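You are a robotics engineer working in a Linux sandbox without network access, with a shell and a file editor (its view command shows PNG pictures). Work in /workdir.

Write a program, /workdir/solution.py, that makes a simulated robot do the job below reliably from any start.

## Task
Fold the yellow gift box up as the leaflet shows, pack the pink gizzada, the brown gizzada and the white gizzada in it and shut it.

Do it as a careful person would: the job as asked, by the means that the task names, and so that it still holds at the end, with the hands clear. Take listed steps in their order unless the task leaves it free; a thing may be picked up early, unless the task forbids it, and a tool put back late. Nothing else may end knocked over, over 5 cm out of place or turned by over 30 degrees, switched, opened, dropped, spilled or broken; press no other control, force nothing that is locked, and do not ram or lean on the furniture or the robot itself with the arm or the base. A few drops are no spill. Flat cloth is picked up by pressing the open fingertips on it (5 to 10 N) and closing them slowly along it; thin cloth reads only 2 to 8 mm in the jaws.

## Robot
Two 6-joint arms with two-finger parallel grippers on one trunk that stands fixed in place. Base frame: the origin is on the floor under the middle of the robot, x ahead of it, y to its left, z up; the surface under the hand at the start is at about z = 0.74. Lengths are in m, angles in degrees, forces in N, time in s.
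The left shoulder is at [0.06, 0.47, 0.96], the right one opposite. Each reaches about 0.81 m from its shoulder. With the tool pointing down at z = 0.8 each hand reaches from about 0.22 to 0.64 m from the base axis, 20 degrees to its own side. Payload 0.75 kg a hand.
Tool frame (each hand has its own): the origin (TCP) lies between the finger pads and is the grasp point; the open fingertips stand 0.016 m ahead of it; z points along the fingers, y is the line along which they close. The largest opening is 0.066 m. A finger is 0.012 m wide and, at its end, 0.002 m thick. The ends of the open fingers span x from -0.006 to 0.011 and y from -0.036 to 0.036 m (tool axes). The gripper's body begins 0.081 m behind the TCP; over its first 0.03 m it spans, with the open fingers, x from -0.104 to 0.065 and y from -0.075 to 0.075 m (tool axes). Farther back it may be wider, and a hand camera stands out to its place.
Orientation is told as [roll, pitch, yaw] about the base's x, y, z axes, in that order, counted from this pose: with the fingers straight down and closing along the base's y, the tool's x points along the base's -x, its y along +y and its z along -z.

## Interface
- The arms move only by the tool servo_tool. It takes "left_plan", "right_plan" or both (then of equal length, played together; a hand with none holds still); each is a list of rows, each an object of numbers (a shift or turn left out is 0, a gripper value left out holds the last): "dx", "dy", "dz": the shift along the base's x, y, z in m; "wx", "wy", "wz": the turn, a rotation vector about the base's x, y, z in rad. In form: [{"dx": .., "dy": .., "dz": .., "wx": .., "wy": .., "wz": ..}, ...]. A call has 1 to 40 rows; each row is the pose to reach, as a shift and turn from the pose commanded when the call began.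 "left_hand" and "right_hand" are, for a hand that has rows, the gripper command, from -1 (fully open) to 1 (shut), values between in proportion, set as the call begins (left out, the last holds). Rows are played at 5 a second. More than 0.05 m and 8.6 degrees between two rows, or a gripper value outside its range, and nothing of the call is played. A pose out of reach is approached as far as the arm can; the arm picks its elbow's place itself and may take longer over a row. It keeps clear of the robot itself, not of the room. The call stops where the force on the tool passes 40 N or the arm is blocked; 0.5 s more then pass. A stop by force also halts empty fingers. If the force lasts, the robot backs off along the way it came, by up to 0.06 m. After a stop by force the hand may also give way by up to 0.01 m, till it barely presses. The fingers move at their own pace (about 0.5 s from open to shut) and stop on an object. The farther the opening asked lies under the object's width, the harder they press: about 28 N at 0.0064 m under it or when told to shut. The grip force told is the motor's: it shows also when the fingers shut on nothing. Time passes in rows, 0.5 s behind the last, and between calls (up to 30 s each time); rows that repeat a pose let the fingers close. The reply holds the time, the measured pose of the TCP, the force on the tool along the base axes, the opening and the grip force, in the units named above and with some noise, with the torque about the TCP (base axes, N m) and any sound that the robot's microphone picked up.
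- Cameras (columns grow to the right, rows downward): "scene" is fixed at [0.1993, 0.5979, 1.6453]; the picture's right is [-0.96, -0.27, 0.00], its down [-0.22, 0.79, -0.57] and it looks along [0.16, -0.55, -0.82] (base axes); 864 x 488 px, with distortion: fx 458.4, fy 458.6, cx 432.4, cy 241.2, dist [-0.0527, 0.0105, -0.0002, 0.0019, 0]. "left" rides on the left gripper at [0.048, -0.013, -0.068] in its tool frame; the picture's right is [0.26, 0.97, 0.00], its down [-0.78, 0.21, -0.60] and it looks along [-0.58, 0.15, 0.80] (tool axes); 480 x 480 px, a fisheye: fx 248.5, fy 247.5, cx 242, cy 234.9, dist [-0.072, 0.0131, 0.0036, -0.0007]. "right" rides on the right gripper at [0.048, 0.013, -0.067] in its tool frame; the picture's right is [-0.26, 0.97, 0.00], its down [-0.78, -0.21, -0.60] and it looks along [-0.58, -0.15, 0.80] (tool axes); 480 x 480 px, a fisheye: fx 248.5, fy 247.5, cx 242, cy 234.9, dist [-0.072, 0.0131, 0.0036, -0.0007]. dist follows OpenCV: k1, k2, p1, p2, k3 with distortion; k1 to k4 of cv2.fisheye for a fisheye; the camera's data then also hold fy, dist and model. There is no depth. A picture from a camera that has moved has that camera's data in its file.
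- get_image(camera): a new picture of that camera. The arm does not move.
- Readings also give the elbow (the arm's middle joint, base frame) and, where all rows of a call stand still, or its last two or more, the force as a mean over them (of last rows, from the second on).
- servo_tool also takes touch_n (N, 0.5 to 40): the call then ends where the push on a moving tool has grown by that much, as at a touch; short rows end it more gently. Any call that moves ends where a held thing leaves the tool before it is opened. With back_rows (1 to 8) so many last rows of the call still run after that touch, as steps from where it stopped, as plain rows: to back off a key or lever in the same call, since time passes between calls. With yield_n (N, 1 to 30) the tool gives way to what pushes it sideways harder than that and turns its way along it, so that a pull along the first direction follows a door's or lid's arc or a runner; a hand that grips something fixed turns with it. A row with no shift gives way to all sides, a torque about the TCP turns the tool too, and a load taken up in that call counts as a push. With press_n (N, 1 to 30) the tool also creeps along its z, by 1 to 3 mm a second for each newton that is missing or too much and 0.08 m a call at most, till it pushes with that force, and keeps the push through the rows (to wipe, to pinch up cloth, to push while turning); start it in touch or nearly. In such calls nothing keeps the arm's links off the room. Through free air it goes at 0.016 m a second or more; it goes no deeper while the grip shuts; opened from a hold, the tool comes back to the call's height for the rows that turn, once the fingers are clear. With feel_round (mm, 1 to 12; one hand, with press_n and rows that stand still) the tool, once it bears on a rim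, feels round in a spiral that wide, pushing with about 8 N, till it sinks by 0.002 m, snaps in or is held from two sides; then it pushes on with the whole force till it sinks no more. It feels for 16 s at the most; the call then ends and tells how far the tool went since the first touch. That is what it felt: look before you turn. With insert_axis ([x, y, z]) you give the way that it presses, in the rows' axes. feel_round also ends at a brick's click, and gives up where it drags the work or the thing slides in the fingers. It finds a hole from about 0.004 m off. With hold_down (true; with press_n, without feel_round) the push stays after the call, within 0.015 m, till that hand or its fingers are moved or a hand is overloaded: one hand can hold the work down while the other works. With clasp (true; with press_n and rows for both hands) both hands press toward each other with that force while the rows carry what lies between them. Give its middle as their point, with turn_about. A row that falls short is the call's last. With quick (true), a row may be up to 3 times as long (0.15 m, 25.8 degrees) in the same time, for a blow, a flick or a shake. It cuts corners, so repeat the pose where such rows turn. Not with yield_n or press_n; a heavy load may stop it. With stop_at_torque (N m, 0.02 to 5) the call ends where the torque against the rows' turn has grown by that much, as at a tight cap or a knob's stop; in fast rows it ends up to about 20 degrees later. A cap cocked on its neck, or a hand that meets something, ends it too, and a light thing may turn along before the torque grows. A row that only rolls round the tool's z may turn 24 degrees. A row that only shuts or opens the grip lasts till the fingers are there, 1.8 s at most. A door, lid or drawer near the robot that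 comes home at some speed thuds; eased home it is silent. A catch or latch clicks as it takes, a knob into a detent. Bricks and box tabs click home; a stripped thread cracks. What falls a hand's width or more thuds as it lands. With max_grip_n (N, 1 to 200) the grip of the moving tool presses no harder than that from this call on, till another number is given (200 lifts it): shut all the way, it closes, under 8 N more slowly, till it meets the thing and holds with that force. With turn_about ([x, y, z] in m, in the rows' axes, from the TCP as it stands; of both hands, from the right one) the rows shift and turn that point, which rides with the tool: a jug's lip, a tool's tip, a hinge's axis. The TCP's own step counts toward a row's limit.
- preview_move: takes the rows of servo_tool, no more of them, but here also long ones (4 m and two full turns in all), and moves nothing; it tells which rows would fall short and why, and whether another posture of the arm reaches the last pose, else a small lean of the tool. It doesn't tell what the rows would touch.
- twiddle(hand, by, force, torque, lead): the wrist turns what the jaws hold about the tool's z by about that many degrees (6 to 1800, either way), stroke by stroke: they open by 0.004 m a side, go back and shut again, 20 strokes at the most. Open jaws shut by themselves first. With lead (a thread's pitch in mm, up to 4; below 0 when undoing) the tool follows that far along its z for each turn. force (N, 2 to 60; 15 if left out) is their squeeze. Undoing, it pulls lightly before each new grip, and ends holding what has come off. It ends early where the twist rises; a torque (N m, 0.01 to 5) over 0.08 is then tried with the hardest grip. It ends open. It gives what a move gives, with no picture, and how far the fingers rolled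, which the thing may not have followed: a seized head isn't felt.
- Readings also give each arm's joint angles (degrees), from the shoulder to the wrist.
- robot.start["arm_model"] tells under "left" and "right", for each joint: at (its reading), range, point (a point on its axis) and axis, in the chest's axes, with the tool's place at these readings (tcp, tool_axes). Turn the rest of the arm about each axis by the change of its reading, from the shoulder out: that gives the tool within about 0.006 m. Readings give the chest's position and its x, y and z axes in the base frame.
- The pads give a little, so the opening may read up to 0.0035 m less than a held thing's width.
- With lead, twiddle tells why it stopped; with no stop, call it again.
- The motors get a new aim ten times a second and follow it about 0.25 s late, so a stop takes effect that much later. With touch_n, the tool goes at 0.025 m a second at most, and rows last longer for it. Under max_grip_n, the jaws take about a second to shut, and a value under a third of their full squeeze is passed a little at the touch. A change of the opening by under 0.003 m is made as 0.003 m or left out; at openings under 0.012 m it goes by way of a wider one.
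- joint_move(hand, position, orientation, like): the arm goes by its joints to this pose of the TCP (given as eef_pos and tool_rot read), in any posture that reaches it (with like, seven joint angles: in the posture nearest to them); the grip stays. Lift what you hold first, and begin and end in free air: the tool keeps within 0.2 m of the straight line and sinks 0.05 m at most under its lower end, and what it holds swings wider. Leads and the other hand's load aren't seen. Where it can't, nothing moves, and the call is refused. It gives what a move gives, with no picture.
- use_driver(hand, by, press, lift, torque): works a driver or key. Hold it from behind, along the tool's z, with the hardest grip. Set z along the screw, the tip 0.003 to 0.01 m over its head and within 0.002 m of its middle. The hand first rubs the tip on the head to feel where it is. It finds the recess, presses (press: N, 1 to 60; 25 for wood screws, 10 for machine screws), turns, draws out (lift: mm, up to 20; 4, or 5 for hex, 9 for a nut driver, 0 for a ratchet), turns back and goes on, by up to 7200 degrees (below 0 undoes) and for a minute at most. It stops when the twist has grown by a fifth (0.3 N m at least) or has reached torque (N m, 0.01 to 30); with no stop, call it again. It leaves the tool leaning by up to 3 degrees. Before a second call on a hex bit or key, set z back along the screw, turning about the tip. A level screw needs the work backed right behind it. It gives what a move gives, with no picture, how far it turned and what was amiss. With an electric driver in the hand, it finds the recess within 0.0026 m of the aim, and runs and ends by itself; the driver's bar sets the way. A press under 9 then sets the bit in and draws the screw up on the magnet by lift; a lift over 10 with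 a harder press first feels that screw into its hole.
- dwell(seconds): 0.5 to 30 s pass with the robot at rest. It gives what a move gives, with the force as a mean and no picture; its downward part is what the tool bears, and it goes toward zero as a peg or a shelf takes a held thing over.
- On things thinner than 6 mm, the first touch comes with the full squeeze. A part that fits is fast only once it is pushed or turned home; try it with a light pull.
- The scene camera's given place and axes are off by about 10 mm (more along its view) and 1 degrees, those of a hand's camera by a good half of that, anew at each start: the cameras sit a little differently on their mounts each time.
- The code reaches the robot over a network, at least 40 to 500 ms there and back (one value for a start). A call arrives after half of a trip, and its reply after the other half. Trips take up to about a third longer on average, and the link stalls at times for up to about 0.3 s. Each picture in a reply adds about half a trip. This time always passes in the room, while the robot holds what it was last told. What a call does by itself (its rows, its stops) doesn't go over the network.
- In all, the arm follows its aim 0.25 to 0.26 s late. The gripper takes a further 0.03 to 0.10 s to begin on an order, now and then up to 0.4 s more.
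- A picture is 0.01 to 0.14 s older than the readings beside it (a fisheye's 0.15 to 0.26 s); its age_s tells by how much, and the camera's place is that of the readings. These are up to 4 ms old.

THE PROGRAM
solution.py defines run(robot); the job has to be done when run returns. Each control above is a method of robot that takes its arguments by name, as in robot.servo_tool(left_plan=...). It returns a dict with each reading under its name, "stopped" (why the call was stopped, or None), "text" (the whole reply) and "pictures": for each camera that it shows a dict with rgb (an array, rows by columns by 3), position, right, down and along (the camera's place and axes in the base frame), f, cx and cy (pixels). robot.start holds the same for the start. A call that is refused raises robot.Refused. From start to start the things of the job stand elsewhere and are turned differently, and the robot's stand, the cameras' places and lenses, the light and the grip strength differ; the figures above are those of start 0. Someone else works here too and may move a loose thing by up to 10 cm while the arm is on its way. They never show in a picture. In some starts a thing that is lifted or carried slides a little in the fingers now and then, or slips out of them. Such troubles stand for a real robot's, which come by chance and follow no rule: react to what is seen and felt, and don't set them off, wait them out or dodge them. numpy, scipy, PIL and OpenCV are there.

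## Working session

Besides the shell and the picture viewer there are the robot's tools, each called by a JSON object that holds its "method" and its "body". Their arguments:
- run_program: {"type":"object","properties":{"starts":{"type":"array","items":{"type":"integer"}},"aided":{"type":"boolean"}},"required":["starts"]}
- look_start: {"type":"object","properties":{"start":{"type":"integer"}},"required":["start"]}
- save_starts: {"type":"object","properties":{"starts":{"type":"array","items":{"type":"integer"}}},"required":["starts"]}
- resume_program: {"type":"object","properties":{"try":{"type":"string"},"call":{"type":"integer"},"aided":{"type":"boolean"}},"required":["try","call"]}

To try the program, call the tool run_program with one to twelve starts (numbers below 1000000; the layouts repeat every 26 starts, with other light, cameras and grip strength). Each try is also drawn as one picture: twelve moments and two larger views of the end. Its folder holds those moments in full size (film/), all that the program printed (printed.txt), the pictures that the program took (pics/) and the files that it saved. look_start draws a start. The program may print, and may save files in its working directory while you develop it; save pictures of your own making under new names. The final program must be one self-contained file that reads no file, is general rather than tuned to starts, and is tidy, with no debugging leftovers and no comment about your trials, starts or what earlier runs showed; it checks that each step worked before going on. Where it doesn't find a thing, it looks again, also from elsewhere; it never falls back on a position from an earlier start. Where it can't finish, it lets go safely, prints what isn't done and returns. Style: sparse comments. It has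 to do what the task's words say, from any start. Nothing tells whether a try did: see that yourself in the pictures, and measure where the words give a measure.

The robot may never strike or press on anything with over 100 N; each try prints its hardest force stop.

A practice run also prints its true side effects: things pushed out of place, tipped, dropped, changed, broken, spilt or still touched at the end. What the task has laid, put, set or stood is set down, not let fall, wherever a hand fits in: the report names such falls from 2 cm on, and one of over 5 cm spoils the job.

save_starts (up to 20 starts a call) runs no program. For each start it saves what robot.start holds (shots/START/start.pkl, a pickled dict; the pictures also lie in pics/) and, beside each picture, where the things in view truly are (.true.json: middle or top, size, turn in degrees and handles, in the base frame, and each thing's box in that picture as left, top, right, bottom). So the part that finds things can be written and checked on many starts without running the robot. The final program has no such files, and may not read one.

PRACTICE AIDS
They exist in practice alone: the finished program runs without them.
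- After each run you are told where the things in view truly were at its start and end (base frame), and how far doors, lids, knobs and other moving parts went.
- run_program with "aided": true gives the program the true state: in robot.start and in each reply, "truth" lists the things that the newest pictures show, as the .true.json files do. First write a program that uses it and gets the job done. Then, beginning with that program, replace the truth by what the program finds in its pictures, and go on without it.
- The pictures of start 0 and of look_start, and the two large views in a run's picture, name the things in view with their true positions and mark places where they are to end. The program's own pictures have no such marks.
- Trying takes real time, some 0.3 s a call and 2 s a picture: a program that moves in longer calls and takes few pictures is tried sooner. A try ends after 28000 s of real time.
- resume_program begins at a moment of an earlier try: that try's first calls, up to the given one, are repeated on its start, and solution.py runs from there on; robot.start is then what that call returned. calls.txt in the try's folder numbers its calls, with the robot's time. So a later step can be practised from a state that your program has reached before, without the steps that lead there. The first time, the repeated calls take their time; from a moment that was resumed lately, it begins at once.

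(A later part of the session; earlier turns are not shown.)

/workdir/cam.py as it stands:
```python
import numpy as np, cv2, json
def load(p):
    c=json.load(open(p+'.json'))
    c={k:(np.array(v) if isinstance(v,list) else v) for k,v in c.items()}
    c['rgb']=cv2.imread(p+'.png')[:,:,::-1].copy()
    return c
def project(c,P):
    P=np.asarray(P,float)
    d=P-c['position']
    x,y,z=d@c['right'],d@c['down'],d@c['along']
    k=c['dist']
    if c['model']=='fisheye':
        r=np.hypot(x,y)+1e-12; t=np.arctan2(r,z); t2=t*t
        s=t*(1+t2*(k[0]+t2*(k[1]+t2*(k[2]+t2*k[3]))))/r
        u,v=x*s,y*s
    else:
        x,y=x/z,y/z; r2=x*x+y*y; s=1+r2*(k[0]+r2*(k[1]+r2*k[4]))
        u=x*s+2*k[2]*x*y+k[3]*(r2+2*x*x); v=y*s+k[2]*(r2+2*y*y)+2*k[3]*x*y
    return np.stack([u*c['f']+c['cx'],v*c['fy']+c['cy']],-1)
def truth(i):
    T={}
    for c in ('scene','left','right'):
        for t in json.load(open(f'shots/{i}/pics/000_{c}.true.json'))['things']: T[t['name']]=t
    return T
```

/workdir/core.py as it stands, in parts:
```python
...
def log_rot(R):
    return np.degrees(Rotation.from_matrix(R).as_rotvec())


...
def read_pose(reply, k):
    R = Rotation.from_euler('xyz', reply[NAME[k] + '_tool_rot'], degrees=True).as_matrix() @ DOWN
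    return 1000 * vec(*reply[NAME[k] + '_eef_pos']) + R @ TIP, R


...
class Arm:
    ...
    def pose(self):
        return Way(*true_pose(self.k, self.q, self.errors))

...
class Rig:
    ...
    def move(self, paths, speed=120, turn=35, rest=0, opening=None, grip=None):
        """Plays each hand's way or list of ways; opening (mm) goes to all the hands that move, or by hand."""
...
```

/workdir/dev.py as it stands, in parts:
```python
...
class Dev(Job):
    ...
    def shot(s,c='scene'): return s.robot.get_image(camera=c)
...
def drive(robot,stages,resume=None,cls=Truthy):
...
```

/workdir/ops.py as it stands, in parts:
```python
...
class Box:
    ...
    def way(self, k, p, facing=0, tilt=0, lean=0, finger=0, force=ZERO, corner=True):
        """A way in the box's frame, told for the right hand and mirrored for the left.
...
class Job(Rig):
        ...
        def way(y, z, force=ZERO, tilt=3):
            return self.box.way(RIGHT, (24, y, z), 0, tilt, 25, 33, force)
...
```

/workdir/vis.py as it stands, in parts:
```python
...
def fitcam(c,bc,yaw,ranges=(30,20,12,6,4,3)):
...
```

View /workdir/m.png

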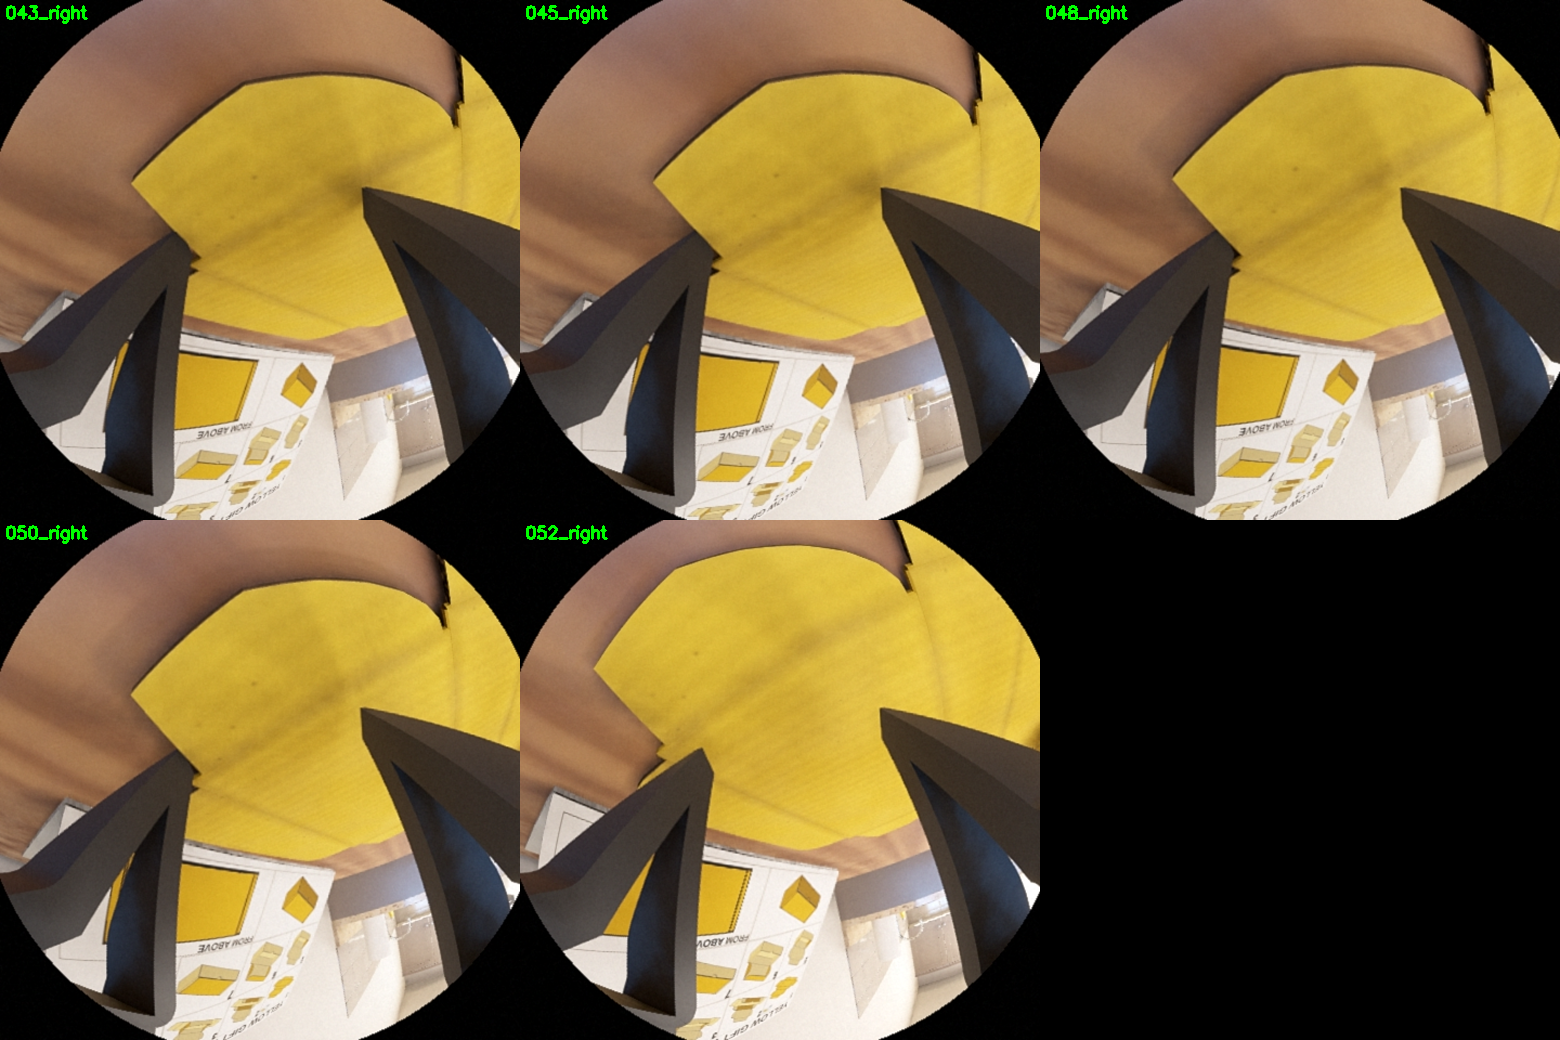

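```bash
cd /workdir && cat old/an3.py; python3 -c "
import pickle;d=pickle.load(open('fit22.pkl','rb'));print(type(d));print(d if not isinstance(d,dict) else {k:(v if len(str(v))<600 else type(v)) for k,v in d.items()})"; cat runs/023*/pics/043_right.json; cat kin.py | head -60
```

```text
from vis import *
import sys
np.set_printoptions(precision=2)
L=pickle.load(open(sys.argv[1],'rb'))
MASS=[(1,.8,(.02,0,.2)),(2,.32,(.1,0,0)),(3,.41,(.05,0,0)),(4,.12,(.04,0,0)),(5,.75,(.1,0,.01))]
def grav(h,q):
    p,R,J,P=fk(h,q);f=unit(P[3]-P[2])
    cm=[(1,.8,P[1]+.65*(P[2]-P[1])),(2,.32,P[2]+.1*f),(3,.41,P[2]+.25*f),(4,.12,P[3]+.04*R[:,2]),(5,.75,P[3]+.11*R[:,2]-.012*R[:,0])]
    return np.array([sum(np.cross(c-P[j],[0,0,-9.81*m])@J[3:,j] for k,m,c in cm if k>=j) for j in range(6)])
for h in H:
    S=[]
    for l in L:
        if l['cam']!=h or not l['f'] or l['f']['n']<120: continue
        Rr=rot(l['r'][h+'_tool_rot']);pr=np.array(l['r'][h+'_eef_pos'])+Rr@TIP
        c=l['pic'];A=lambda c:np.column_stack([c['right'],c['down'],c['along']])
        S.append(dict(q=ik(h,pr,Rr),mp=Rr.T@(c['position']-pr),mR=Rr.T@A(c),p=l['f']['cam']['position'],R=A(l['f']['cam']),pr=pr,Rr=Rr,U=np.linalg.cholesky(l['f']['H']).T))
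    for k,s in enumerate(S):
        s['g']=grav(h,s['q']);s['d']=np.sign(s['q']-S[k-1]['q'])
    mp=np.mean([s['mp'] for s in S],0);mR=Rot.from_matrix([s['mR'] for s in S]).mean().as_matrix()
    print(h,len(S),'mount',mp*1000,np.std([s['mp'] for s in S],0)*1000)
    def res(x,use,out=False):
        x=x*use;E=[];T=[]
        for s in S:
            q=s['q']+x[:6]+x[12:18]*s['g']*.1+x[18:24]*np.tanh(s['g']/.05)+x[24:30]*s['d']+x[36:42]*(s['q']-np.array([.9,.6,1.1,0,1.2,.5]))
            p,R,_,_=fk(h,q);Rb=rv(x[33:36]);p=Rb@(p-SH[h])+SH[h]+x[30:33];R=Rb@R
            E.append(np.r_[p+R@(mp+x[6:9])-s['p'],logr(R@rv(x[9:12])@mR@s['R'].T)]);T.append(p-s['pr'])
        E=np.array(E)
        if out: return E,np.array(T)
        return np.r_[(E/[.001,.001,.001,.005,.005,.005]).ravel(),x/np.r_[[.05]*6,[.006]*3,[.012]*3,[.2]*6,[.02]*12,[.01]*3,[.0001]*3,[.02]*6]]
    for name,idx in (('off+base',[0,1,5]),):
        use=np.zeros((7,6));use[list(idx)]=1;use=use.ravel()
        x=least_squares(res,np.zeros(42),args=(use,),loss='soft_l1').x*use
        E,T=res(x,use,True)
        print(name,'rms',E[:,:3].std(0)*1000,np.degrees(E[:,3:].std(0)),'tip',T.mean(0)*1000,T.std(0)*1000)
        if 1:
            print('   off',np.degrees(x[:6]),'cam',x[6:9]*1000,np.degrees(x[9:12]),'sag',np.degrees(x[12:18]*.1),'\n   gs',np.degrees(x[18:24]),'dir',np.degrees(x[24:30]),'base',x[30:33]*1000,np.degrees(x[33:36]),'gain',x[36:42]*100)
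<class 'list'>
[{'cam': 'scene', 'r': {'stopped': None, 'text': "t: 2.4\nleft_eef_pos: [0.3625, 0.3571, 0.9955]\nleft_tool_rot: [-0.3, 0.3, 0.0]\nleft_force: [7.3, -3.2, 1.4]\nleft_ft_torque: [0.0, 0.13, 0.07]\nleft_width: 0.0661\nleft_finger_force: 0.1\nleft_joint angles: [20.2, -5.3, 0.0, 108.6, 0.5, 76.9, 20.1]\nleft_elbow: [0.09, 0.459, 1.264]\nright_eef_pos: [0.3629, -0.3594, 0.9975]\nright_tool_rot: [0.5, 0.5, -0.1]\nright_force: [6.9, 3.6, 1.7]\nright_ft_torque: [-0.1, 0.08, -0.11]\nright_width: 0.0661\nright_finger_force: 0.0\nright_joint angles: [19.6, -5.4, 0.0, 108.3, 0.7, 77.4, 19.5]\nright_elbow: [0.089, -0.46, 1.2638]\nleft joints allow a turn about the tool's z of: [190.0, -150.0]\nright joints allow a turn about the tool's z of: [150.0, -190.0]\nchest position: [0.0, 0.0, 0.96]\nchest axes: [[1.0, 0.0, 0.0], [0.0, 1.0, 0.0], [0.0, 0.0, 1.0]]", 't': 2.4, 'left_eef_pos': [0.3625, 0.3571, 0.9955], 'left_tool_rot': [-0.3, 0.3, 0.0], 'left_force': [7.3, -3.2, 1.4], 'left_ft_torque': [0.0, 0.13, 0.07], 'left_width': 0.0661, 'left_finger_force': 0.1, 'left_joint angles': [20.2, -5.3, 0.0, 108.6, 0.5, 76.9, 20.1], 'left_elbow': [0.09, 0.459, 1.264], 'right_eef_pos': [0.3629, -0.3594, 0.9975], 'right_tool_rot': [0.5, 0.5, -0.1], 'right_force': [6.9, 3.6, 1.7], 'right_ft_torque': [-0.1, 0.08, -0.11], 'right_width': 0.0661, 'right_finger_force': 0.0, 'right_joint angles': [19.6, -5.4, 0.0, 108.3, 0.7, 77.4, 19.5], 'right_elbow': [0.089, -0.46, 1.2638], "left joints allow a turn about the tool's z of": [190.0, -150.0], "right joints allow a turn about the tool's z of": [150.0, -190.0], 'chest position': [0.0, 0.0, 0.96], 'chest axes': [[1.0, 0.0, 0.0], [0.0, 1.0, 0.0], [0.0, 0.0, 1.0]], 'truth': [{'name': 'yellow gift box', 'centre': [0.337, -0.035, 0.741], 'size': [0.216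, 0.103, 0.003], 'yaw': -88.0, 'tilt': 0, 'foot_top_z': [0.74, 0.743]}, {'name': 'pink gizzada', 'centre': [0.285, 0.345, 0.749], 'size': [0.052, 0.052, 0.018], 'yaw': -114.0, 'tilt': 0, 'foot_top_z': [0.74, 0.758]}, {'name': 'yellow gift box inside', 'top': [0.341, -0.035, 0.743], 'size': [0.172, 0.076], 'yaw': -88.0}, {'name': 'brown gizzada', 'centre': [0.434, 0.212, 0.749], 'size': [0.052, 0.052, 0.018], 'yaw': -131.0, 'tilt': 0, 'foot_top_z': [0.74, 0.758]}, {'name': 'white gizzada', 'centre': [0.42, -0.29, 0.749], 'size': [0.052, 0.052, 0.018], 'yaw': 139.0, 'tilt': 0, 'foot_top_z': [0.74, 0.758]}, {'name': 'yellow gift box right inner wall', 'centre': [0.343, -0.221, 0.741], 'handles': [[0.344, -0.237, 0.741]], 'moves': 'turns', 'axis': [-1.0, -0.04, 0.0], 'pivot': [0.343, -0.198, 0.741], 'now': 0.0, 'shut_open': [90.0, 0.0]}, {'name': 'yellow gift box right wall top', 'centre': [0.342, -0.195, 0.741], 'moves': 'turns', 'axis': [-1.0, -0.04, 0.0], 'pivot': [0.342, -0.191, 0.741], 'now': 0.0, 'shut_open': [90.0, 0.0]}, {'name': 'yellow gift box right outer wall', 'centre': [0.341, -0.167, 0.741], 'moves': 'turns', 'axis': [-1.0, -0.04, 0.0], 'pivot': [0.341, -0.143, 0.741], 'now': -0.0, 'shut_open': [90.0, 0.0]}, {'name': 'yellow gift box right back ear', 'centre': [0.415, -0.159, 0.741], 'handles': [[0.412, -0.177, 0.741]], 'moves': 'turns', 'axis': [-1.0, -0.04, 0.0], 'pivot': [0.417, -0.137, 0.741], 'now': 0.0, 'shut_open': [90.0, 0.0]}, {'name': 'yellow gift box left inner wall', 'centre': [0.33, 0.151, 0.741], 'handles': [[0.329, 0.167, 0.741]], 'moves': 'turns', 'axis': [1.0, 0.04, 0.0], 'pivot': [0.33, 0.128, 0.741], 'now': 0.0, 'shut_open': [90.0, 0.0]}, {'name': 'yellow gift box right front ear', 'centre': [0.267, -0.165, 0.741], 'handles': [[0.272, -0.182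, 0.741]], 'moves': 'turns', 'axis': [-1.0, -0.04, 0.0], 'pivot': [0.264, -0.143, 0.741], 'now': -0.0, 'shut_open': [90.0, 0.0]}, {'name': 'yellow gift box left wall top', 'centre': [0.331, 0.125, 0.741], 'moves': 'turns', 'axis': [1.0, 0.04, 0.0], 'pivot': [0.331, 0.121, 0.741], 'now': 0.0, 'shut_open': [90.0, 0.0]}, {'name': 'yellow gift box right lid wing', 'centre': [0.491, -0.143, 0.741], 'handles': [[0.503, -0.157, 0.741]], 'moves': 'turns', 'axis': [-1.0, -0.04, 0.0], 'pivot': [0.488, -0.126, 0.741], 'now': 0.0, 'shut_open': [90.0, 0.0]}, {'name': 'yellow gift box left outer wall', 'centre': [0.332, 0.098, 0.741], 'moves': 'turns', 'axis': [1.0, 0.04, 0.0], 'pivot': [0.333, 0.073, 0.741], 'now': -0.0, 'shut_open': [90.0, 0.0]}, {'name': 'yellow gift box left back ear', 'centre': [0.406, 0.095, 0.741], 'handles': [[0.401, 0.112, 0.741]], 'moves': 'turns', 'axis': [1.0, 0.04, 0.0], 'pivot': [0.409, 0.073, 0.741], 'now': 0.0, 'shut_open': [90.0, 0.0]}, {'name': 'yellow gift box left front ear', 'centre': [0.258, 0.089, 0.741], 'handles': [[0.261, 0.107, 0.741]], 'moves': 'turns', 'axis': [1.0, 0.04, 0.0], 'pivot': [0.256, 0.067, 0.741], 'now': -0.0, 'shut_open': [90.0, 0.0]}], 'pictures': {}}, 'pic': {'position': array([0.2007, 0.6589, 1.5185]), 'right': array([-0.9622, -0.2724,  0.    ]), 'down': array([-0.2055,  0.7261, -0.6562]), 'along': array([ 0.1787, -0.6314, -0.7546]), 'f': 539.6, 'cx': 432.4, 'cy': 241.2, 'fy': 539.7, 'dist': array([-0.0527,  0.0105, -0.0002,  0.0019,  0.    ]), 'model': 'radial', 'age_s': 0.051, 'rgb': array([[[233, 230, 228],
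        [232, 230, 229],
        [235, 231, 230],
        ...,
        [217, 208, 193],
        [218, 209, 195],
        [216, 206, 195]],

       [[233, 228, 226],
        [234, 230, 228],
        [232, 229, 228],
        ...,
        [216, 207, 192],
        [215, 206, 193],
        [211, 202, 189]],

       [[230, 227, 226],
        [229, 225, 224],
        [230, 228, 225],
        ...,
        [215, 207, 194],
        [213, 204, 193],
        [213, 203, 191]],

       ...,

       [[217, 209, 199],
        [214, 207, 197],
        [215, 209, 198],
        ...,
        [212, 196, 169],
        [212, 195, 168],
        [212, 195, 169]],

       [[217, 209, 200],
        [214, 205, 195],
        [215, 209, 198],
        ...,
        [210, 194, 168],
        [212, 194, 168],
        [211, 193, 167]],

       [[216, 208, 197],
        [214, 207, 197],
        [213, 206, 198],
        ...,
        [212, 195, 170],
        [212, 194, 170],
        [212, 195, 169]]], shape=(488, 864, 3), dtype=uint8)}, 'truth': [{'name': 'yellow gift box', 'centre': [0.337, -0.035, 0.741], 'size': [0.216, 0.103, 0.003], 'yaw': -88.0, 'tilt': 0, 'foot_top_z': [0.74, 0.743]}, {'name': 'pink gizzada', 'centre': [0.285, 0.345, 0.749], 'size': [0.052, 0.052, 0.018], 'yaw': -114.0, 'tilt': 0, 'foot_top_z': [0.74, 0.758]}, {'name': 'yellow gift box inside', 'top': [0.341, -0.035, 0.743], 'size': [0.172, 0.076], 'yaw': -88.0}, {'name': 'brown gizzada', 'centre': [0.434, 0.212, 0.749], 'size': [0.052, 0.052, 0.018], 'yaw': -131.0, 'tilt': 0, 'foot_top_z': [0.74, 0.758]}, {'name': 'white gizzada', 'centre': [0.42, -0.29, 0.749], 'size': [0.052, 0.052, 0.018], 'yaw': 139.0, 'tilt': 0, 'foot_top_z': [0.74, 0.758]}, {'name': 'yellow gift box right inner wall', 'centre': [0.343, -0.221, 0.741], 'handles':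 [[0.344, -0.237, 0.741]], 'moves': 'turns', 'axis': [-1.0, -0.04, 0.0], 'pivot': [0.343, -0.198, 0.741], 'now': 0.0, 'shut_open': [90.0, 0.0]}, {'name': 'yellow gift box right wall top', 'centre': [0.342, -0.195, 0.741], 'moves': 'turns', 'axis': [-1.0, -0.04, 0.0], 'pivot': [0.342, -0.191, 0.741], 'now': 0.0, 'shut_open': [90.0, 0.0]}, {'name': 'yellow gift box right outer wall', 'centre': [0.341, -0.167, 0.741], 'moves': 'turns', 'axis': [-1.0, -0.04, 0.0], 'pivot': [0.341, -0.143, 0.741], 'now': -0.0, 'shut_open': [90.0, 0.0]}, {'name': 'yellow gift box right back ear', 'centre': [0.415, -0.159, 0.741], 'handles': [[0.412, -0.177, 0.741]], 'moves': 'turns', 'axis': [-1.0, -0.04, 0.0], 'pivot': [0.417, -0.137, 0.741], 'now': 0.0, 'shut_open': [90.0, 0.0]}, {'name': 'yellow gift box left inner wall', 'centre': [0.33, 0.151, 0.741], 'handles': [[0.329, 0.167, 0.741]], 'moves': 'turns', 'axis': [1.0, 0.04, 0.0], 'pivot': [0.33, 0.128, 0.741], 'now': 0.0, 'shut_open': [90.0, 0.0]}, {'name': 'yellow gift box right front ear', 'centre': [0.267, -0.165, 0.741], 'handles': [[0.272, -0.182, 0.741]], 'moves': 'turns', 'axis': [-1.0, -0.04, 0.0], 'pivot': [0.264, -0.143, 0.741], 'now': -0.0, 'shut_open': [90.0, 0.0]}, {'name': 'yellow gift box left wall top', 'centre': [0.331, 0.125, 0.741], 'moves': 'turns', 'axis': [1.0, 0.04, 0.0], 'pivot': [0.331, 0.121, 0.741], 'now': 0.0, 'shut_open': [90.0, 0.0]}, {'name': 'yellow gift box right lid wing', 'centre': [0.491, -0.143, 0.741], 'handles': [[0.503, -0.157, 0.741]], 'moves': 'turns', 'axis': [-1.0, -0.04, 0.0], 'pivot': [0.488, -0.126, 0.741], 'now': 0.0, 'shut_open': [90.0, 0.0]}, {'name': 'yellow gift box left outer wall', 'centre': [0.332, 0.098, 0.741], 'moves': 'turns', 'axis': [1.0, 0.04, 0.0], 'pivot': [0.333, 0.073, 0.741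], 'now': -0.0, 'shut_open': [90.0, 0.0]}, {'name': 'yellow gift box left back ear', 'centre': [0.406, 0.095, 0.741], 'handles': [[0.401, 0.112, 0.741]], 'moves': 'turns', 'axis': [1.0, 0.04, 0.0], 'pivot': [0.409, 0.073, 0.741], 'now': 0.0, 'shut_open': [90.0, 0.0]}, {'name': 'yellow gift box left front ear', 'centre': [0.258, 0.089, 0.741], 'handles': [[0.261, 0.107, 0.741]], 'moves': 'turns', 'axis': [1.0, 0.04, 0.0], 'pivot': [0.256, 0.067, 0.741], 'now': -0.0, 'shut_open': [90.0, 0.0]}], 'n': 2, 'cmd': {'left': (array([0.36, 0.36, 0.98]), array([[-1.00000000e+00,  4.51809787e-20,  7.23129082e-18],
       [-8.75619859e-20,  1.00000000e+00,  1.60148505e-18],
       [ 2.93083822e-19, -1.60148505e-18, -1.00000000e+00]])), 'right': (array([ 0.36, -0.36,  0.98]), array([[-1.00000000e+00,  4.57203953e-19,  1.26196600e-18],
       [-1.91798513e-18,  1.00000000e+00, -1.45320056e-18],
       [ 2.01779558e-18,  2.24702225e-18, -1.00000000e+00]]))}, 'f': {'x': array([-0.00048903,  0.0063451 ,  0.01526216,  0.00150007,  0.00049899,
       -0.00822012]), 'cam': {'position': array([0.20021097, 0.6652451 , 1.53376216]), 'right': array([-9.64406608e-01, -2.64481547e-01,  7.79998806e-05]), 'down': array([-0.19984759,  0.72874947, -0.65500767]), 'along': array([ 0.1731317 , -0.63171332, -0.75563516]), 'f': 539.6, 'cx': 432.4, 'cy': 241.2, 'fy': 539.7, 'dist': array([-0.0527,  0.0105, -0.0002,  0.0019,  0.    ]), 'model': 'radial', 'age_s': 0.051, 'rgb': array([[[233, 230, 228],
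        [232, 230, 229],
        [235, 231, 230],
        ...,
        [217, 208, 193],
        [218, 209, 195],
        [216, 206, 195]],

       [[233, 228, 226],
        [234, 230, 228],
        [232, 229, 228],
        ...,
        [216, 207, 192],
        [215, 206, 193],
        [211, 202, 189]],

       [[230, 227, 226],
        [229, 225, 224],
        [230, 228, 225],
        ...,
        [215, 207, 194],
        [213, 204, 193],
        [213, 203, 191]],

       ...,

       [[217, 209, 199],
        [214, 207, 197],
        [215, 209, 198],
        ...,
        [212, 196, 169],
        [212, 195, 168],
        [212, 195, 169]],

       [[217, 209, 200],
        [214, 205, 195],
        [215, 209, 198],
        ...,
        [210, 194, 168],
        [212, 194, 168],
        [211, 193, 167]],

       [[216, 208, 197],
        [214, 207, 197],
        [213, 206, 198],
        ...,
        [212, 195, 170],
        [212, 194, 170],
        [212, 195, 169]]], shape=(488, 864, 3), dtype=uint8)}, 'n': 119, 'rms': np.float64(0.2603498883320692), 'H': array([[ 13166090.81180239,    203026.98392394,   1413488.7913064 ,
          -640186.64764947, -10591729.57245984,   9009958.01398869],
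       [   203026.98392394,   5836514.37241833,  -4470885.6308901 ,
          7581726.39121772,    413058.42556207,    958086.85050689],
       [  1413488.7913064 ,  -4470885.6308901 ,   4012459.49866121,
         -6406950.40301937,  -1648236.42753081,    299931.992531  ],
       [  -640186.64764947,   7581726.39121772,  -6406950.40301937,
         10555103.28433109,   1345000.03004146,    615490.88880661],
       [-10591729.57245984,    413058.42556207,  -1648236.42753081,
          1345000.03004146,   8619424.87134104,  -7184100.52673668],
       [  9009958.01398869,    958086.85050689,    299931.992531  ,
           615490.88880661,  -7184100.52673668,   6637498.15922531]]), 'pts': array([[514.44923787, 215.51316609],
       [514.83644369, 214.14767076],
       [514.91204874, 212.72999148],
       [515.12701056, 211.34539408],
       [515.46331086, 209.99041498],
       [515.85282214, 208.65211966],
       [515.93107265, 207.26156456],
       [516.1266908 , 205.89974387],
       [516.29239247, 204.53877216],
       [516.12335719, 201.76636648],
       [516.14817271, 200.39791983],
       [516.09658992, 199.0212497 ],
       [516.20331567, 197.68106424],
< truncated lines 163-64389 >
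...472136 , -0.89442719],
       [ 0.4472136 , -0.89442719],
       [ 0.4472136 , -0.89442719],
       [ 0.78935222, -0.61394061],
       [ 0.78935222, -0.61394061],
       [ 0.78935222, -0.61394061],
       [ 0.78935222, -0.61394061],
       [ 0.78935222, -0.61394061],
       [ 0.93075149, -0.36565237],
       [ 0.93075149, -0.36565237],
       [ 0.93075149, -0.36565237],
       [ 0.93075149, -0.36565237],
       [ 0.93075149, -0.36565237],
       [ 0.93075149, -0.36565237],
       [ 0.93075149, -0.36565237],
       [ 1.        ,  0.        ],
       [ 1.        ,  0.        ],
       [ 1.        ,  0.        ],
       [ 1.        ,  0.        ],
       [ 1.        ,  0.        ],
       [ 0.36716653,  0.93015522],
       [ 0.36716653,  0.93015522],
       [ 0.36716653,  0.93015522],
       [ 0.36716653,  0.93015522],
       [ 0.36716653,  0.93015522],
       [ 0.36716653,  0.93015522],
       [ 0.36716653,  0.93015522],
       [ 0.36716653,  0.93015522],
       [ 0.36716653,  0.93015522],
       [ 1.        ,  0.        ],
       [ 1.        ,  0.        ],
       [ 1.        ,  0.        ],
       [ 1.        ,  0.        ],
       [ 1.        ,  0.        ],
       [ 0.90947448,  0.41575976],
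       [ 0.90947448,  0.41575976],
       [ 0.90947448,  0.41575976],
       [ 0.38963999,  0.92096725],
       [ 0.38963999,  0.92096725],
       [ 0.38963999,  0.92096725],
       [ 0.        ,  1.        ],
       [ 0.        ,  1.        ],
       [ 0.        ,  1.        ],
       [ 0.        ,  1.        ],
       [ 0.        ,  1.        ],
       [ 0.        ,  1.        ],
       [ 0.        ,  1.        ],
       [ 0.        ,  1.        ],
       [ 0.        ,  1.        ],
       [ 0.        ,  1.        ],
       [ 0.        ,  1.        ],
       [ 0.        ,  1.        ],
       [ 0.        ,  1.        ],
       [ 0.        ,  1.        ],
       [ 0.        ,  1.        ],
       [ 0.        ,  1.        ],
       [ 0.        ,  1.        ],
       [ 0.        ,  1.        ],
       [ 0.        ,  1.        ],
       [ 0.        ,  1.        ],
       [ 0.        ,  1.        ],
       [ 0.        ,  1.        ],
       [ 0.        ,  1.        ],
       [ 0.        ,  1.        ],
       [ 0.        ,  1.        ],
       [ 0.        ,  1.        ],
       [ 0.        ,  1.        ],
       [ 0.        ,  1.        ],
       [ 0.        ,  1.        ],
       [ 0.        ,  1.        ],
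       [ 0.        ,  1.        ],
       [ 0.        ,  1.        ],
       [ 0.        ,  1.        ],
       [ 0.        ,  1.        ],
       [ 0.        ,  1.        ],
       [ 0.        ,  1.        ],
       [-0.38963999,  0.92096725],
       [-1.        ,  0.        ],
       [-1.        ,  0.        ],
       [-1.        ,  0.        ],
       [-1.        ,  0.        ],
       [-0.93075149, -0.36565237],
       [-0.93075149, -0.36565237],
       [-0.93075149, -0.36565237],
       [-0.93075149, -0.36565237],
       [-0.93075149, -0.36565237],
       [-0.93075149, -0.36565237],
       [-0.93075149, -0.36565237],
       [-0.78935222, -0.61394061],
       [-0.78935222, -0.61394061],
       [-0.78935222, -0.61394061],
       [-0.78935222, -0.61394061],
       [-0.78935222, -0.61394061],
       [-0.4472136 , -0.89442719],
       [-0.4472136 , -0.89442719],
       [-0.4472136 , -0.89442719],
       [ 0.        ,  1.        ],
       [ 0.        ,  1.        ],
       [ 0.        ,  1.        ],
       [ 0.        ,  1.        ],
       [ 0.        ,  1.        ],
       [-0.53330092,  0.8459256 ],
       [-0.53330092,  0.8459256 ],
       [-0.53330092,  0.8459256 ],
       [-0.53330092,  0.8459256 ],
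       [-0.53330092,  0.8459256 ],
       [-0.53330092,  0.8459256 ],
       [-1.        ,  0.        ],
       [-1.        ,  0.        ],
       [-1.        ,  0.        ],
       [-1.        ,  0.        ],
       [-1.        ,  0.        ],
       [-1.        ,  0.        ],
       [-0.05426774,  0.99852642],
       [-0.05426774,  0.99852642],
       [-0.05426774,  0.99852642],
       [-0.05426774,  0.99852642],
       [-0.05426774,  0.99852642],
       [-0.05426774,  0.99852642],
       [-0.05426774,  0.99852642],
       [-0.05426774,  0.99852642],
       [-0.05426774,  0.99852642],
       [-0.05426774,  0.99852642],
       [-0.05426774,  0.99852642],
       [-1.        ,  0.        ],
       [-1.        ,  0.        ],
       [-1.        ,  0.        ],
       [-1.        ,  0.        ],
       [-1.        ,  0.        ],
       [-1.        ,  0.        ],
       [-1.        ,  0.        ],
       [-1.        ,  0.        ],
       [-1.        ,  0.        ],
       [-1.        ,  0.        ],
       [-1.        ,  0.        ],
       [-1.        ,  0.        ],
       [-1.        ,  0.        ],
       [-1.        ,  0.        ],
       [-1.        ,  0.        ],
       [-1.        ,  0.        ],
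       [-0.05426774, -0.99852642],
       [-0.05426774, -0.99852642],
       [-0.05426774, -0.99852642],
       [-0.05426774, -0.99852642],
       [-0.05426774, -0.99852642],
       [-0.05426774, -0.99852642],
       [-0.05426774, -0.99852642],
       [-0.05426774, -0.99852642],
       [-0.05426774, -0.99852642],
       [-0.05426774, -0.99852642],
       [-0.05426774, -0.99852642],
       [-1.        ,  0.        ],
       [-1.        ,  0.        ],
       [-1.        ,  0.        ],
       [-1.        ,  0.        ],
       [-1.        ,  0.        ],
       [-1.        ,  0.        ],
       [-0.53330092, -0.8459256 ],
       [-0.53330092, -0.8459256 ],
       [-0.53330092, -0.8459256 ],
       [-0.53330092, -0.8459256 ],
       [-0.53330092, -0.8459256 ],
       [-0.53330092, -0.8459256 ],
       [ 0.        , -1.        ],
       [ 0.        , -1.        ],
       [ 0.        , -1.        ],
       [ 0.        , -1.        ],
       [ 0.        , -1.        ],
       [ 0.        , -1.        ],
       [ 0.        , -1.        ],
       [ 0.        , -1.        ],
       [ 0.        , -1.        ],
       [ 0.        , -1.        ],
       [ 0.        , -1.        ]]), 'nn': array([[-0.759421  , -0.65059953],
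       [-0.76622853, -0.64256815],
       [-0.77298095, -0.63442924],
       [-0.77966645, -0.62619504],
       [-0.78627361, -0.61787848],
       [-0.99562856, -0.09340111],
       [-0.9959294 , -0.09013668],
       [-0.99622233, -0.08683929],
       [-0.99650657, -0.08351443],
       [-0.99678138, -0.08016777],
       [ 0.90864156, -0.41757695],
       [ 0.9075061 , -0.4200389 ],
       [ 0.90637935, -0.42246475],
       [ 0.5535924 , -0.83278776],
       [ 0.54699504, -0.83713585],
       [ 0.5405137 , -0.84133521],
       [ 0.53415216, -0.84538836],
       [ 0.52791351, -0.84929814],
       [ 0.18649899, -0.98245515],
       [ 0.1773928 , -0.98414013],
       [ 0.16850812, -0.98570027],
       [ 0.15984283, -0.98714248],
       [ 0.15139433, -0.98847345],
       [ 0.14315962, -0.98969961],
       [ 0.13513534, -0.99082715],
       [-0.2929996 , -0.95611256],
       [-0.30244266, -0.95316758],
       [-0.31162036, -0.95020669],
       [-0.32053929, -0.94723522],
       [-0.32920614, -0.94425808],
       [-0.93564578, -0.35294047],
       [-0.93900037, -0.34391613],
       [-0.94225828, -0.33488704],
       [-0.94541749, -0.32586159],
       [-0.94847632, -0.31684803],
       [-0.95143346, -0.30785447],
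       [-0.95428794, -0.29888883],
       [-0.95703914, -0.28995877],
       [-0.95968677, -0.2810717 ],
       [-0.24910048, -0.96847765],
       [-0.25461161, -0.9670434 ],
       [-0.25997229, -0.96561608],
       [-0.2651872 , -0.96419695],
       [-0.27026089, -0.96278713],
       [-0.73159243, -0.68174226],
       [-0.73637141, -0.67657753],
       [-0.74100421, -0.67150038],
       [-0.98086804, -0.19467379],
       [-0.98242937, -0.18663478],
       [-0.98390762, -0.1786779 ],
       [-0.99894743,  0.04586981],
       [-0.99858317,  0.05321322],
       [-0.99816661,  0.06052614],
       [-0.99769863,  0.06780442],
       [-0.99718022,  0.07504405],
       [-0.99661246,  0.08224119],
       [-0.99599651,  0.08939216],
       [-0.99533362,  0.09649346],
       [-0.9946251 ,  0.10354178],
       [-0.99387235,  0.11053398],
       [-0.99307677,  0.11746712],
       [-0.99223987,  0.12433845],
       [-0.99136314,  0.1311454 ],
       [-0.99044816,  0.13788562],
       [-0.98949649,  0.14455693],
       [-0.98850972,  0.15115734],
       [-0.98748945,  0.15768506],
       [-0.98643731,  0.16413846],
       [-0.98535489,  0.1705161 ],
       [-0.9842438 ,  0.17681671],
       [-0.98310562,  0.18303919],
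       [-0.98194193,  0.18918259],
       [-0.98075428,  0.19524612],
       [-0.9795442 ,  0.20122912],
       [-0.97831319,  0.20713111],
       [-0.97706273,  0.21295169],
       [-0.97579425,  0.21869062],
       [-0.97450915,  0.22434778],
       [-0.97320879,  0.22992313],
       [-0.97189451,  0.23541677],
       [-0.97056759,  0.24082887],
       [-0.96922928,  0.24615971],
       [-0.96788077,  0.25140965],
       [-0.96652323,  0.25657912],
       [-0.96515777,  0.26166863],
       [-0.96378548,  0.26667875],
       [-0.88732624,  0.46114222],
       [-0.41063367,  0.91180041],
       [-0.40719613,  0.91334074],
       [-0.40371321,  0.91488559],
       [-0.4001848 ,  0.91643446],
       [-0.13352296,  0.99104572],
       [-0.1307585 ,  0.99141425],
       [-0.12794477,  0.99178129],
       [-0.12508092,  0.99214654],
       [-0.12216615,  0.99250966],
       [-0.11919963,  0.99287031],
       [-0.11618055,  0.99322811],
       [ 0.18139721,  0.98340991],
       [ 0.18345817,  0.98302752],
       [ 0.18556221,  0.98263252],
       [ 0.18771036,  0.98222443],
       [ 0.18990366,  0.98180273],
       [ 0.76834293,  0.64003839],
       [ 0.76863404,  0.63968877],
       [ 0.7689322 ,  0.63933033],
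       [-0.99873429,  0.05029736],
       [-0.99866989,  0.05156008],
       [-0.9986054 ,  0.05279448],
       [-0.99854086,  0.05400133],
       [-0.99847635,  0.05518135],
       [-0.79191711,  0.6106286 ],
       [-0.78991927,  0.61321085],
       [-0.78794209,  0.61574935],
       [-0.78598576,  0.6182446 ],
       [-0.78405046,  0.62069709],
       [-0.78213632,  0.62310735],
       [-0.32422272,  0.94598078],
       [-0.31970895,  0.9475158 ],
       [-0.31515994,  0.94903857],
       [-0.31057673,  0.95054831],
       [-0.30596044,  0.95204423],
       [-0.30131223,  0.95352553],
       [-0.99591087, -0.09034125],
       [-0.99586919, -0.09079951],
       [-0.99582822, -0.0912478 ],
       [-0.99578793, -0.09168639],
       [-0.99574832, -0.09211556],
       [-0.99570938, -0.09253556],
       [-0.99567109, -0.09294667],
       [-0.99563344, -0.09334912],
       [-0.99559642, -0.09374315],
       [-0.99556001, -0.094129  ],
       [-0.99552421, -0.0945069 ],
       [-0.28715635,  0.95788373],
       [-0.28232971,  0.95931743],
       [-0.27748359,  0.96073038],
       [-0.27261924,  0.962122  ],
       [-0.26773793,  0.96349177],
       [-0.26284098,  0.96483917],
       [-0.25792972,  0.96616368],
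       [-0.25300552,  0.96746483],
       [-0.21829401,  0.97588305],
       [-0.2133184 ,  0.97698273],
       [-0.20834312,  0.9780558 ],
       [-0.20336973,  0.97910201],
       [-0.19839977,  0.98012118],
       [-0.19343478,  0.98111314],
       [-0.18847631,  0.98207774],
       [-0.1835259 ,  0.98301487],
       [ 0.68773578,  0.72596108],
       [ 0.69006061,  0.72375158],
       [ 0.69242698,  0.72148796],
       [ 0.69483578,  0.71916844],
       [ 0.6972879 ,  0.71679117],
       [ 0.69978427,  0.71435424],
       [ 0.70232579,  0.71185566],
       [ 0.70491342,  0.70929336],
       [ 0.70754808,  0.70666521],
       [ 0.71023073,  0.70396897],
       [ 0.71296233,  0.70120233],
       [-0.15494631,  0.98792289],
       [-0.15014973,  0.98866327],
       [-0.14537955,  0.98937596],
       [-0.14063758,  0.99006115],
       [-0.13592556,  0.99071905],
       [-0.13124519,  0.99134994],
       [ 0.36611948,  0.93056785],
       [ 0.37220459,  0.92815071],
       [ 0.37835906,  0.92565891],
       [ 0.38458188,  0.92309088],
       [ 0.39087189,  0.92044509],
       [ 0.39722778,  0.91772005],
       [ 0.71997541,  0.69399958],
       [ 0.72401693,  0.6897822 ],
       [ 0.72812124,  0.68544836],
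       [ 0.73228867,  0.68099435],
       [ 0.73651944,  0.67641638],
       [ 0.74218613,  0.67019382],
       [ 0.74662792,  0.66524188],
       [ 0.75113291,  0.660151  ],
       [ 0.75570079,  0.65491703],
       [ 0.76033107,  0.64953572],
       [ 0.76502313,  0.6440028 ]])}}]
{"position": [0.5057, -0.1861, 0.7991], "right": [-0.8888, 0.448, 0.096], "down": [0.3263, 0.472, 0.819], "along": [0.3217, 0.7593, -0.5657], "f": 248.5, "cx": 242.0, "cy": 234.9, "fy": 247.5, "dist": [-0.072, 0.0131, 0.0036, -0.0007], "model": "fisheye", "age_s": 0.224}from lib import *
SIDE={'left':1,'right':-1}
SH={h:np.array([.06,.47*SIDE[h],.96]) for h in H}
LU=np.hypot(.06,.3);AU=np.arctan2(.06,.3);LF=.3;LT=.1997
def ax(i,a):
    c,s=np.cos(a),np.sin(a)
    return np.array([[[1,0,0],[0,c,-s],[0,s,c]],[[c,0,s],[0,1,0],[-s,0,c]],[[c,-s,0],[s,c,0],[0,0,1]]][i])
RT=np.array([[0,0,1.],[0,1,0],[-1,0,0]])
def fk(h,q):
    """tip position, rotation, jacobian at the tip, joint points"""
    k=-SIDE[h];p=SH[h].copy();R=np.eye(3);A=[];P=[]
    for i,(a,sg,off,link) in enumerate(((2,k,0,(0,0,0)),(1,1,0,(.06,0,.3)),(1,1,-np.pi/2,(LF,0,0)),(0,k,0,(0,0,0)),(1,1,0,(0,0,0)),(0,k,0,(LT,0,0)))):
        A.append(R[:,a]*sg);P.append(p);R=R@ax(a,sg*q[i]+off);p=p+R@link
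    R=R@RT;p=p+R@TIP;A=np.array(A);P=np.array(P)
    return p,R,np.vstack([np.cross(A,p-P).T,A.T]),P
def ik(h,p,R):
    k=-SIDE[h];w=p-R@TIP-LT*R[:,2]-SH[h];az=np.arctan2(w[1],w[0]);r=np.hypot(w[0],w[1]);d=np.hypot(r,w[2])
    c=(LU**2+d*d-LF**2)/(2*LU*d)
    if abs(c)>1.02: return None
    c=min(c,1)
    u=np.pi/2-np.arctan2(w[2],r)-np.arccos(c)
    f=np.arctan2(-(w[2]-LU*np.cos(u)),r-LU*np.sin(u))
    M=(ax(2,az)@ax(1,f)).T@R@RT.T
    b=np.arccos(np.clip(M[0,0],-1,1));a=np.arctan2(M[1,0],-M[2,0]);c=np.arctan2(M[0,1],M[0,2])
    return np.array([k*az,u-AU,f-(u-AU)+np.pi/2,k*a,b,k*c])
def qread(r,h): return np.radians(np.delete(r[h+'_joint angles'],2))
LIM=np.radians([[-170,-100,4,-170,8,-170],[170,68.5,175,170,122,170]])
BODY=np.array([[x,y,z] for x,y,z in [(0,.075,-.097),(0,-.075,-.097),(0,.075,-.127),(0,-.075,-.127),(.065,0,-.085),(-.108,.021,-.11),(-.108,-.021,-.11),(-.1,0,-.14),(.03,.03,-.2),(-.03,.03,-.2),(.03,-.03,-.2),(-.03,-.03,-.2)]])
def ok(h,p,R):
    q=ik(h,p,R)
    if q is None or (q<LIM[0]).any() or (q>LIM[1]).any(): return False
    b=p+BODY@R.T
    return not ((b[:,0]<.185)&(b[:,2]<.88)).any() and b[:,2].min()>.75
if __name__=='__main__':
    np.set_printoptions(precision=2)
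    for i in range(4):
        d=pickle.load(open(f'shots/{i}/start.pkl','rb'))
        for h in H:
            q=qread(d,h);p,R,J,P=fk(h,q);Rr=rot(d[h+'_tool_rot'])
            print((p-R@TIP-d[h+'_eef_pos'])*1000,np.degrees(logr(R@Rr.T)),np.degrees(ik(h,p,R)-q))
```

```bash
cd /workdir && PYTHONPATH=. python3 old/an3.py fit22.pkl | head -c 1500
cat > solution.py <<'E'
import sys; sys.path.insert(0,'/workdir')
from dev import *
def sil(j):
    j.box.place=vec(370,0,-90);out=[]
    L=j.box.way(LEFT,(200,0,170),0,0,15)
    for f,t,l,w in ((0,0,0,66),(90,0,0,66),(0,0,0,0),(-90,0,0,30)):
        j.move({LEFT:L,RIGHT:j.box.way(RIGHT,(0,0,90),f,t,l)},opening={LEFT:66,RIGHT:w},rest=3)
        p=j.shot('left')['pictures']['left'];s=j.shot('scene')['pictures']['scene']
        out.append(dict(pic=p,scene=s,L=tuple(j.arm[LEFT].pose()),R=tuple(j.arm[RIGHT].pose()),w=w,read=read_pose(j.reply,LEFT),q=j.arm[RIGHT].q))
    pickle.dump(out,open('sil.pkl','wb'))
def run(robot): drive(robot,[sil])
E
```

```text
Traceback (most recent call last):
  File "/workdir/old/an3.py", line 1, in <module>
    from vis import *
  File "/workdir/vis.py", line 2, in <module>
    import cv2
ModuleNotFoundError: No module named 'cv2'
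```

{"method": "run_program", "body": {"starts": [22], "aided": true}}

```text
start 22: the program ran to its end; ended at 19 s after 14 calls; force stops 0; side effects: none; picture: runs/024_start22/film.png
truly, at the start (base frame, m): yellow gift box middle [0.337, -0.035, 0.741], turned -88.0 degrees; pink gizzada middle [0.285, 0.345, 0.749], turned -114.0 degrees; yellow gift box inside top [0.341, -0.035, 0.743], turned -88.0 degrees; brown gizzada middle [0.434, 0.212, 0.749], turned -131.0 degrees; white gizzada middle [0.42, -0.29, 0.749], turned 139.0 degrees; yellow gift box right outer wall middle [0.341, -0.167, 0.741], turned to -0.0 degrees (shut 90.0, open 0.0); yellow gift box right front ear middle [0.267, -0.165, 0.741], turned to -0.0 degrees (shut 90.0, open 0.0); yellow gift box right wall top middle [0.342, -0.195, 0.741], turned to 0.0 degrees (shut 90.0, open 0.0); yellow gift box left inner wall middle [0.33, 0.151, 0.741], turned to 0.0 degrees (shut 90.0, open 0.0); yellow gift box right inner wall middle [0.343, -0.221, 0.741], turned to 0.0 degrees (shut 90.0, open 0.0); yellow gift box left wall top middle [0.331, 0.125, 0.741], turned to 0.0 degrees (shut 90.0, open 0.0); yellow gift box right back ear middle [0.415, -0.159, 0.741], turned to 0.0 degrees (shut 90.0, open 0.0); yellow gift box front wall middle [0.261, -0.038, 0.741], turned to 0.0 degrees (shut 90.0, open 0.0); yellow gift box left back ear middle [0.406, 0.095, 0.741], turned to 0.0 degrees (shut 90.0, open 0.0); yellow gift box left outer wall middle [0.332, 0.098, 0.741], turned to -0.0 degrees (shut 90.0, open 0.0); yellow gift box back wall middle [0.412, -0.032, 0.741], turned to -0.0 degrees (shut 90.0, open 0.0)
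truly, at the end (base frame, m): yellow gift box middle [0.337, -0.035, 0.741], turned -88.0 degrees; pink gizzada middle [0.285, 0.345, 0.749], turned -114.0 degrees; yellow gift box inside top [0.341, -0.035, 0.743], turned -88.0 degrees; brown gizzada middle [0.434, 0.212, 0.749], turned -131.0 degrees; white gizzada middle [0.42, -0.29, 0.749], turned 139.0 degrees; yellow gift box back wall middle [0.412, -0.032, 0.741], turned to -0.0 degrees (shut 90.0, open 0.0); yellow gift box left back ear middle [0.406, 0.095, 0.741], turned to 0.0 degrees (shut 90.0, open 0.0); yellow gift box left outer wall middle [0.332, 0.098, 0.741], turned to -0.0 degrees (shut 90.0, open 0.0); yellow gift box front wall middle [0.261, -0.038, 0.741], turned to 0.0 degrees (shut 90.0, open 0.0); yellow gift box lid middle [0.486, -0.029, 0.741], turned to -0.0 degrees (shut 90.0, open 0.0); yellow gift box left wall top middle [0.331, 0.125, 0.741], turned to 0.0 degrees (shut 90.0, open 0.0); yellow gift box left lid wing middle [0.483, 0.085, 0.741], turned to 0.0 degrees (shut 90.0, open 0.0); yellow gift box left front ear middle [0.258, 0.089, 0.741], turned to -0.0 degrees (shut 90.0, open 0.0); yellow gift box left inner wall middle [0.33, 0.151, 0.741], turned to 0.0 degrees (shut 90.0, open 0.0); yellow gift box right back ear middle [0.415, -0.159, 0.741], turned to 0.0 degrees (shut 90.0, open 0.0); yellow gift box right outer wall middle [0.341, -0.167, 0.741], turned to -0.0 degrees (shut 90.0, open 0.0)
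truly, parts that move: yellow gift box right outer wall turns from 90 (shut) to 0 (open) degrees: -0 at the start, -0 to -0 on the way, -0 at the end; yellow gift box right front ear turns from 90 (shut) to 0 (open) degrees: -0 at the start, -0 to -0 on the way, -0 at the end; yellow gift box right wall top turns from 90 (shut) to 0 (open) degrees: 0 at the start, 0 to 0 on the way, 0 at the end; yellow gift box left inner wall turns from 90 (shut) to 0 (open) degrees: 0 at the start, 0 to 0 on the way, 0 at the end; yellow gift box right inner wall turns from 90 (shut) to 0 (open) degrees: 0 at the start, 0 to 0 on the way, 0 at the end; yellow gift box left wall top turns from 90 (shut) to 0 (open) degrees: 0 at the start, 0 to 0 on the way, 0 at the end; yellow gift box right back ear turns from 90 (shut) to 0 (open) degrees: 0 at the start, 0 to 0 on the way, 0 at the end; yellow gift box front wall turns from 90 (shut) to 0 (open) degrees: 0 at the start, 0 to 0 on the way, 0 at the end
```

```bash
cd /workdir && PYTHONPATH=.:$PYTHONPATH python3 old/an3.py fit22.pkl | head -c 1500
cat > old/sil.py <<'E'
from dev import *
import vis
from cam import project
S=pickle.load(open('runs/024_start22/sil.pkl','rb'))
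ims=[]
for s in S:
    c=s['pic'];f=vis.fitcam(c,vec(.337,-.035,.74),np.radians(-88))
    pr,Rr=s['read'];A=np.column_stack([c['right'],c['down'],c['along']])
    p,R=s['L'][:2]
    pos=p+R@Rr.T@(c['position']*1000-pr)
    print(f['n'],f['rms'],R.T@(f['cam']['position']*1000-pos),log_rot(R.T@np.column_stack([f['cam'][k] for k in('right','down','along')])@(Rr.T@A).T))
    c=f['cam'];p,R=s['R'][:2]
    v=R.T@(c['position']*1000-p);print('cam in right tool',v)
    a=0 if abs(v[0])<abs(v[1]) else 1
    g=np.zeros((500,480,3));g[...,a]=np.linspace(-120,120,480)[None];g[...,2]=np.linspace(-230,20,500)[:,None]
    uv=project(c,(g@R.T+p)/1000).astype(np.float32)
    im=cv2.remap((255*(c['rgb'][...,::-1]/255)**.6).astype(np.uint8),uv,None,cv2.INTER_CUBIC)
    for x in range(-120,121,20): cv2.line(im,(240+2*x,0),(240+2*x,500),(0,200,0) if x else (0,0,255),1) if x%40==0 else None;cv2.putText(im,str(x),(228+2*x,495),0,.35,(0,0,255))
    for z in range(-220,1,20): cv2.line(im,(0,460+2*z),(480,460+2*z),(0,200,0),1) if z%40==0 else None;cv2.putText(im,str(z),(0,463+2*z),0,.35,(0,0,255))
    ims.append(im)
cv2.imwrite('m.png',cv2.resize(np.vstack([np.hstack(ims[:2]),np.hstack(ims[2:])]),None,fx=1.4,fy=1.4))
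E
PYTHONPATH=.:$PYTHONPATH python3 old/sil.py | head -c 1500
```

```text
left 32 mount [ 44.83 -12.73 -83.51] [0.33 0.29 0.21]
off+base rms [0.77 0.82 0.71] [0.12 0.12 0.09] tip [ 4.84 10.23 -0.39] [2.9  2.34 2.6 ]
   off [ 0.42  0.72 -0.65 -1.31  3.47 -1.52] cam [ 5.2  -1.74 -2.93] [ 0.25 -0.17  0.09] sag [ 0. -0.  0. -0.  0. -0.] 
   gs [ 0. -0.  0.  0.  0.  0.] dir [ 0. -0.  0.  0.  0. -0.] base [11.36  1.67  2.73] [ 0. -0. -0.] gain [ 0. -0. -0. -0. -0.  0.]
right 31 mount [ 44.46  11.76 -82.71] [0.85 0.7  0.51]
off+base rms [1.19 1.22 0.57] [0.18 0.1  0.16] tip [-0.81  2.36  1.56] [7.36 2.49 5.64]
   off [-1.79  0.03  0.    5.33 -2.35  0.62] cam [-6.46 -4.09 15.19] [-0.02 -0.04  0.06] sag [-0.  0. -0. -0. -0.  0.] 
   gs [-0. -0.  0.  0. -0. -0.] dir [-0.  0.  0. -0.  0. -0.] base [-8.16 -4.31  0.7 ] [ 0. -0. -0.] gain [ 0.  0. -0.  0.  0. -0.]
36 0.9322847701126742 [-12.2  -6.3  70.9] [-2.3 -2.6 -0.4]
cam in right tool [-229.6   20.4  -84.2]
33 0.9449109282073083 [ 1.  -8.7 84. ] [-2.8 -5.2 -0.3]
cam in right tool [ -21.4 -237.9  -67.2]
26 1.0951102393209229 [-79.8  -8.8  24.8] [-1.1  9.   1.7]
cam in right tool [-175.1   19.3 -144.5]
25 0.9544267940731667 [-60.4  -7.5 148. ] [-3.6 -8.1 -2.9]
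cam in right tool [ 20.9 164.8 -20.8]
```

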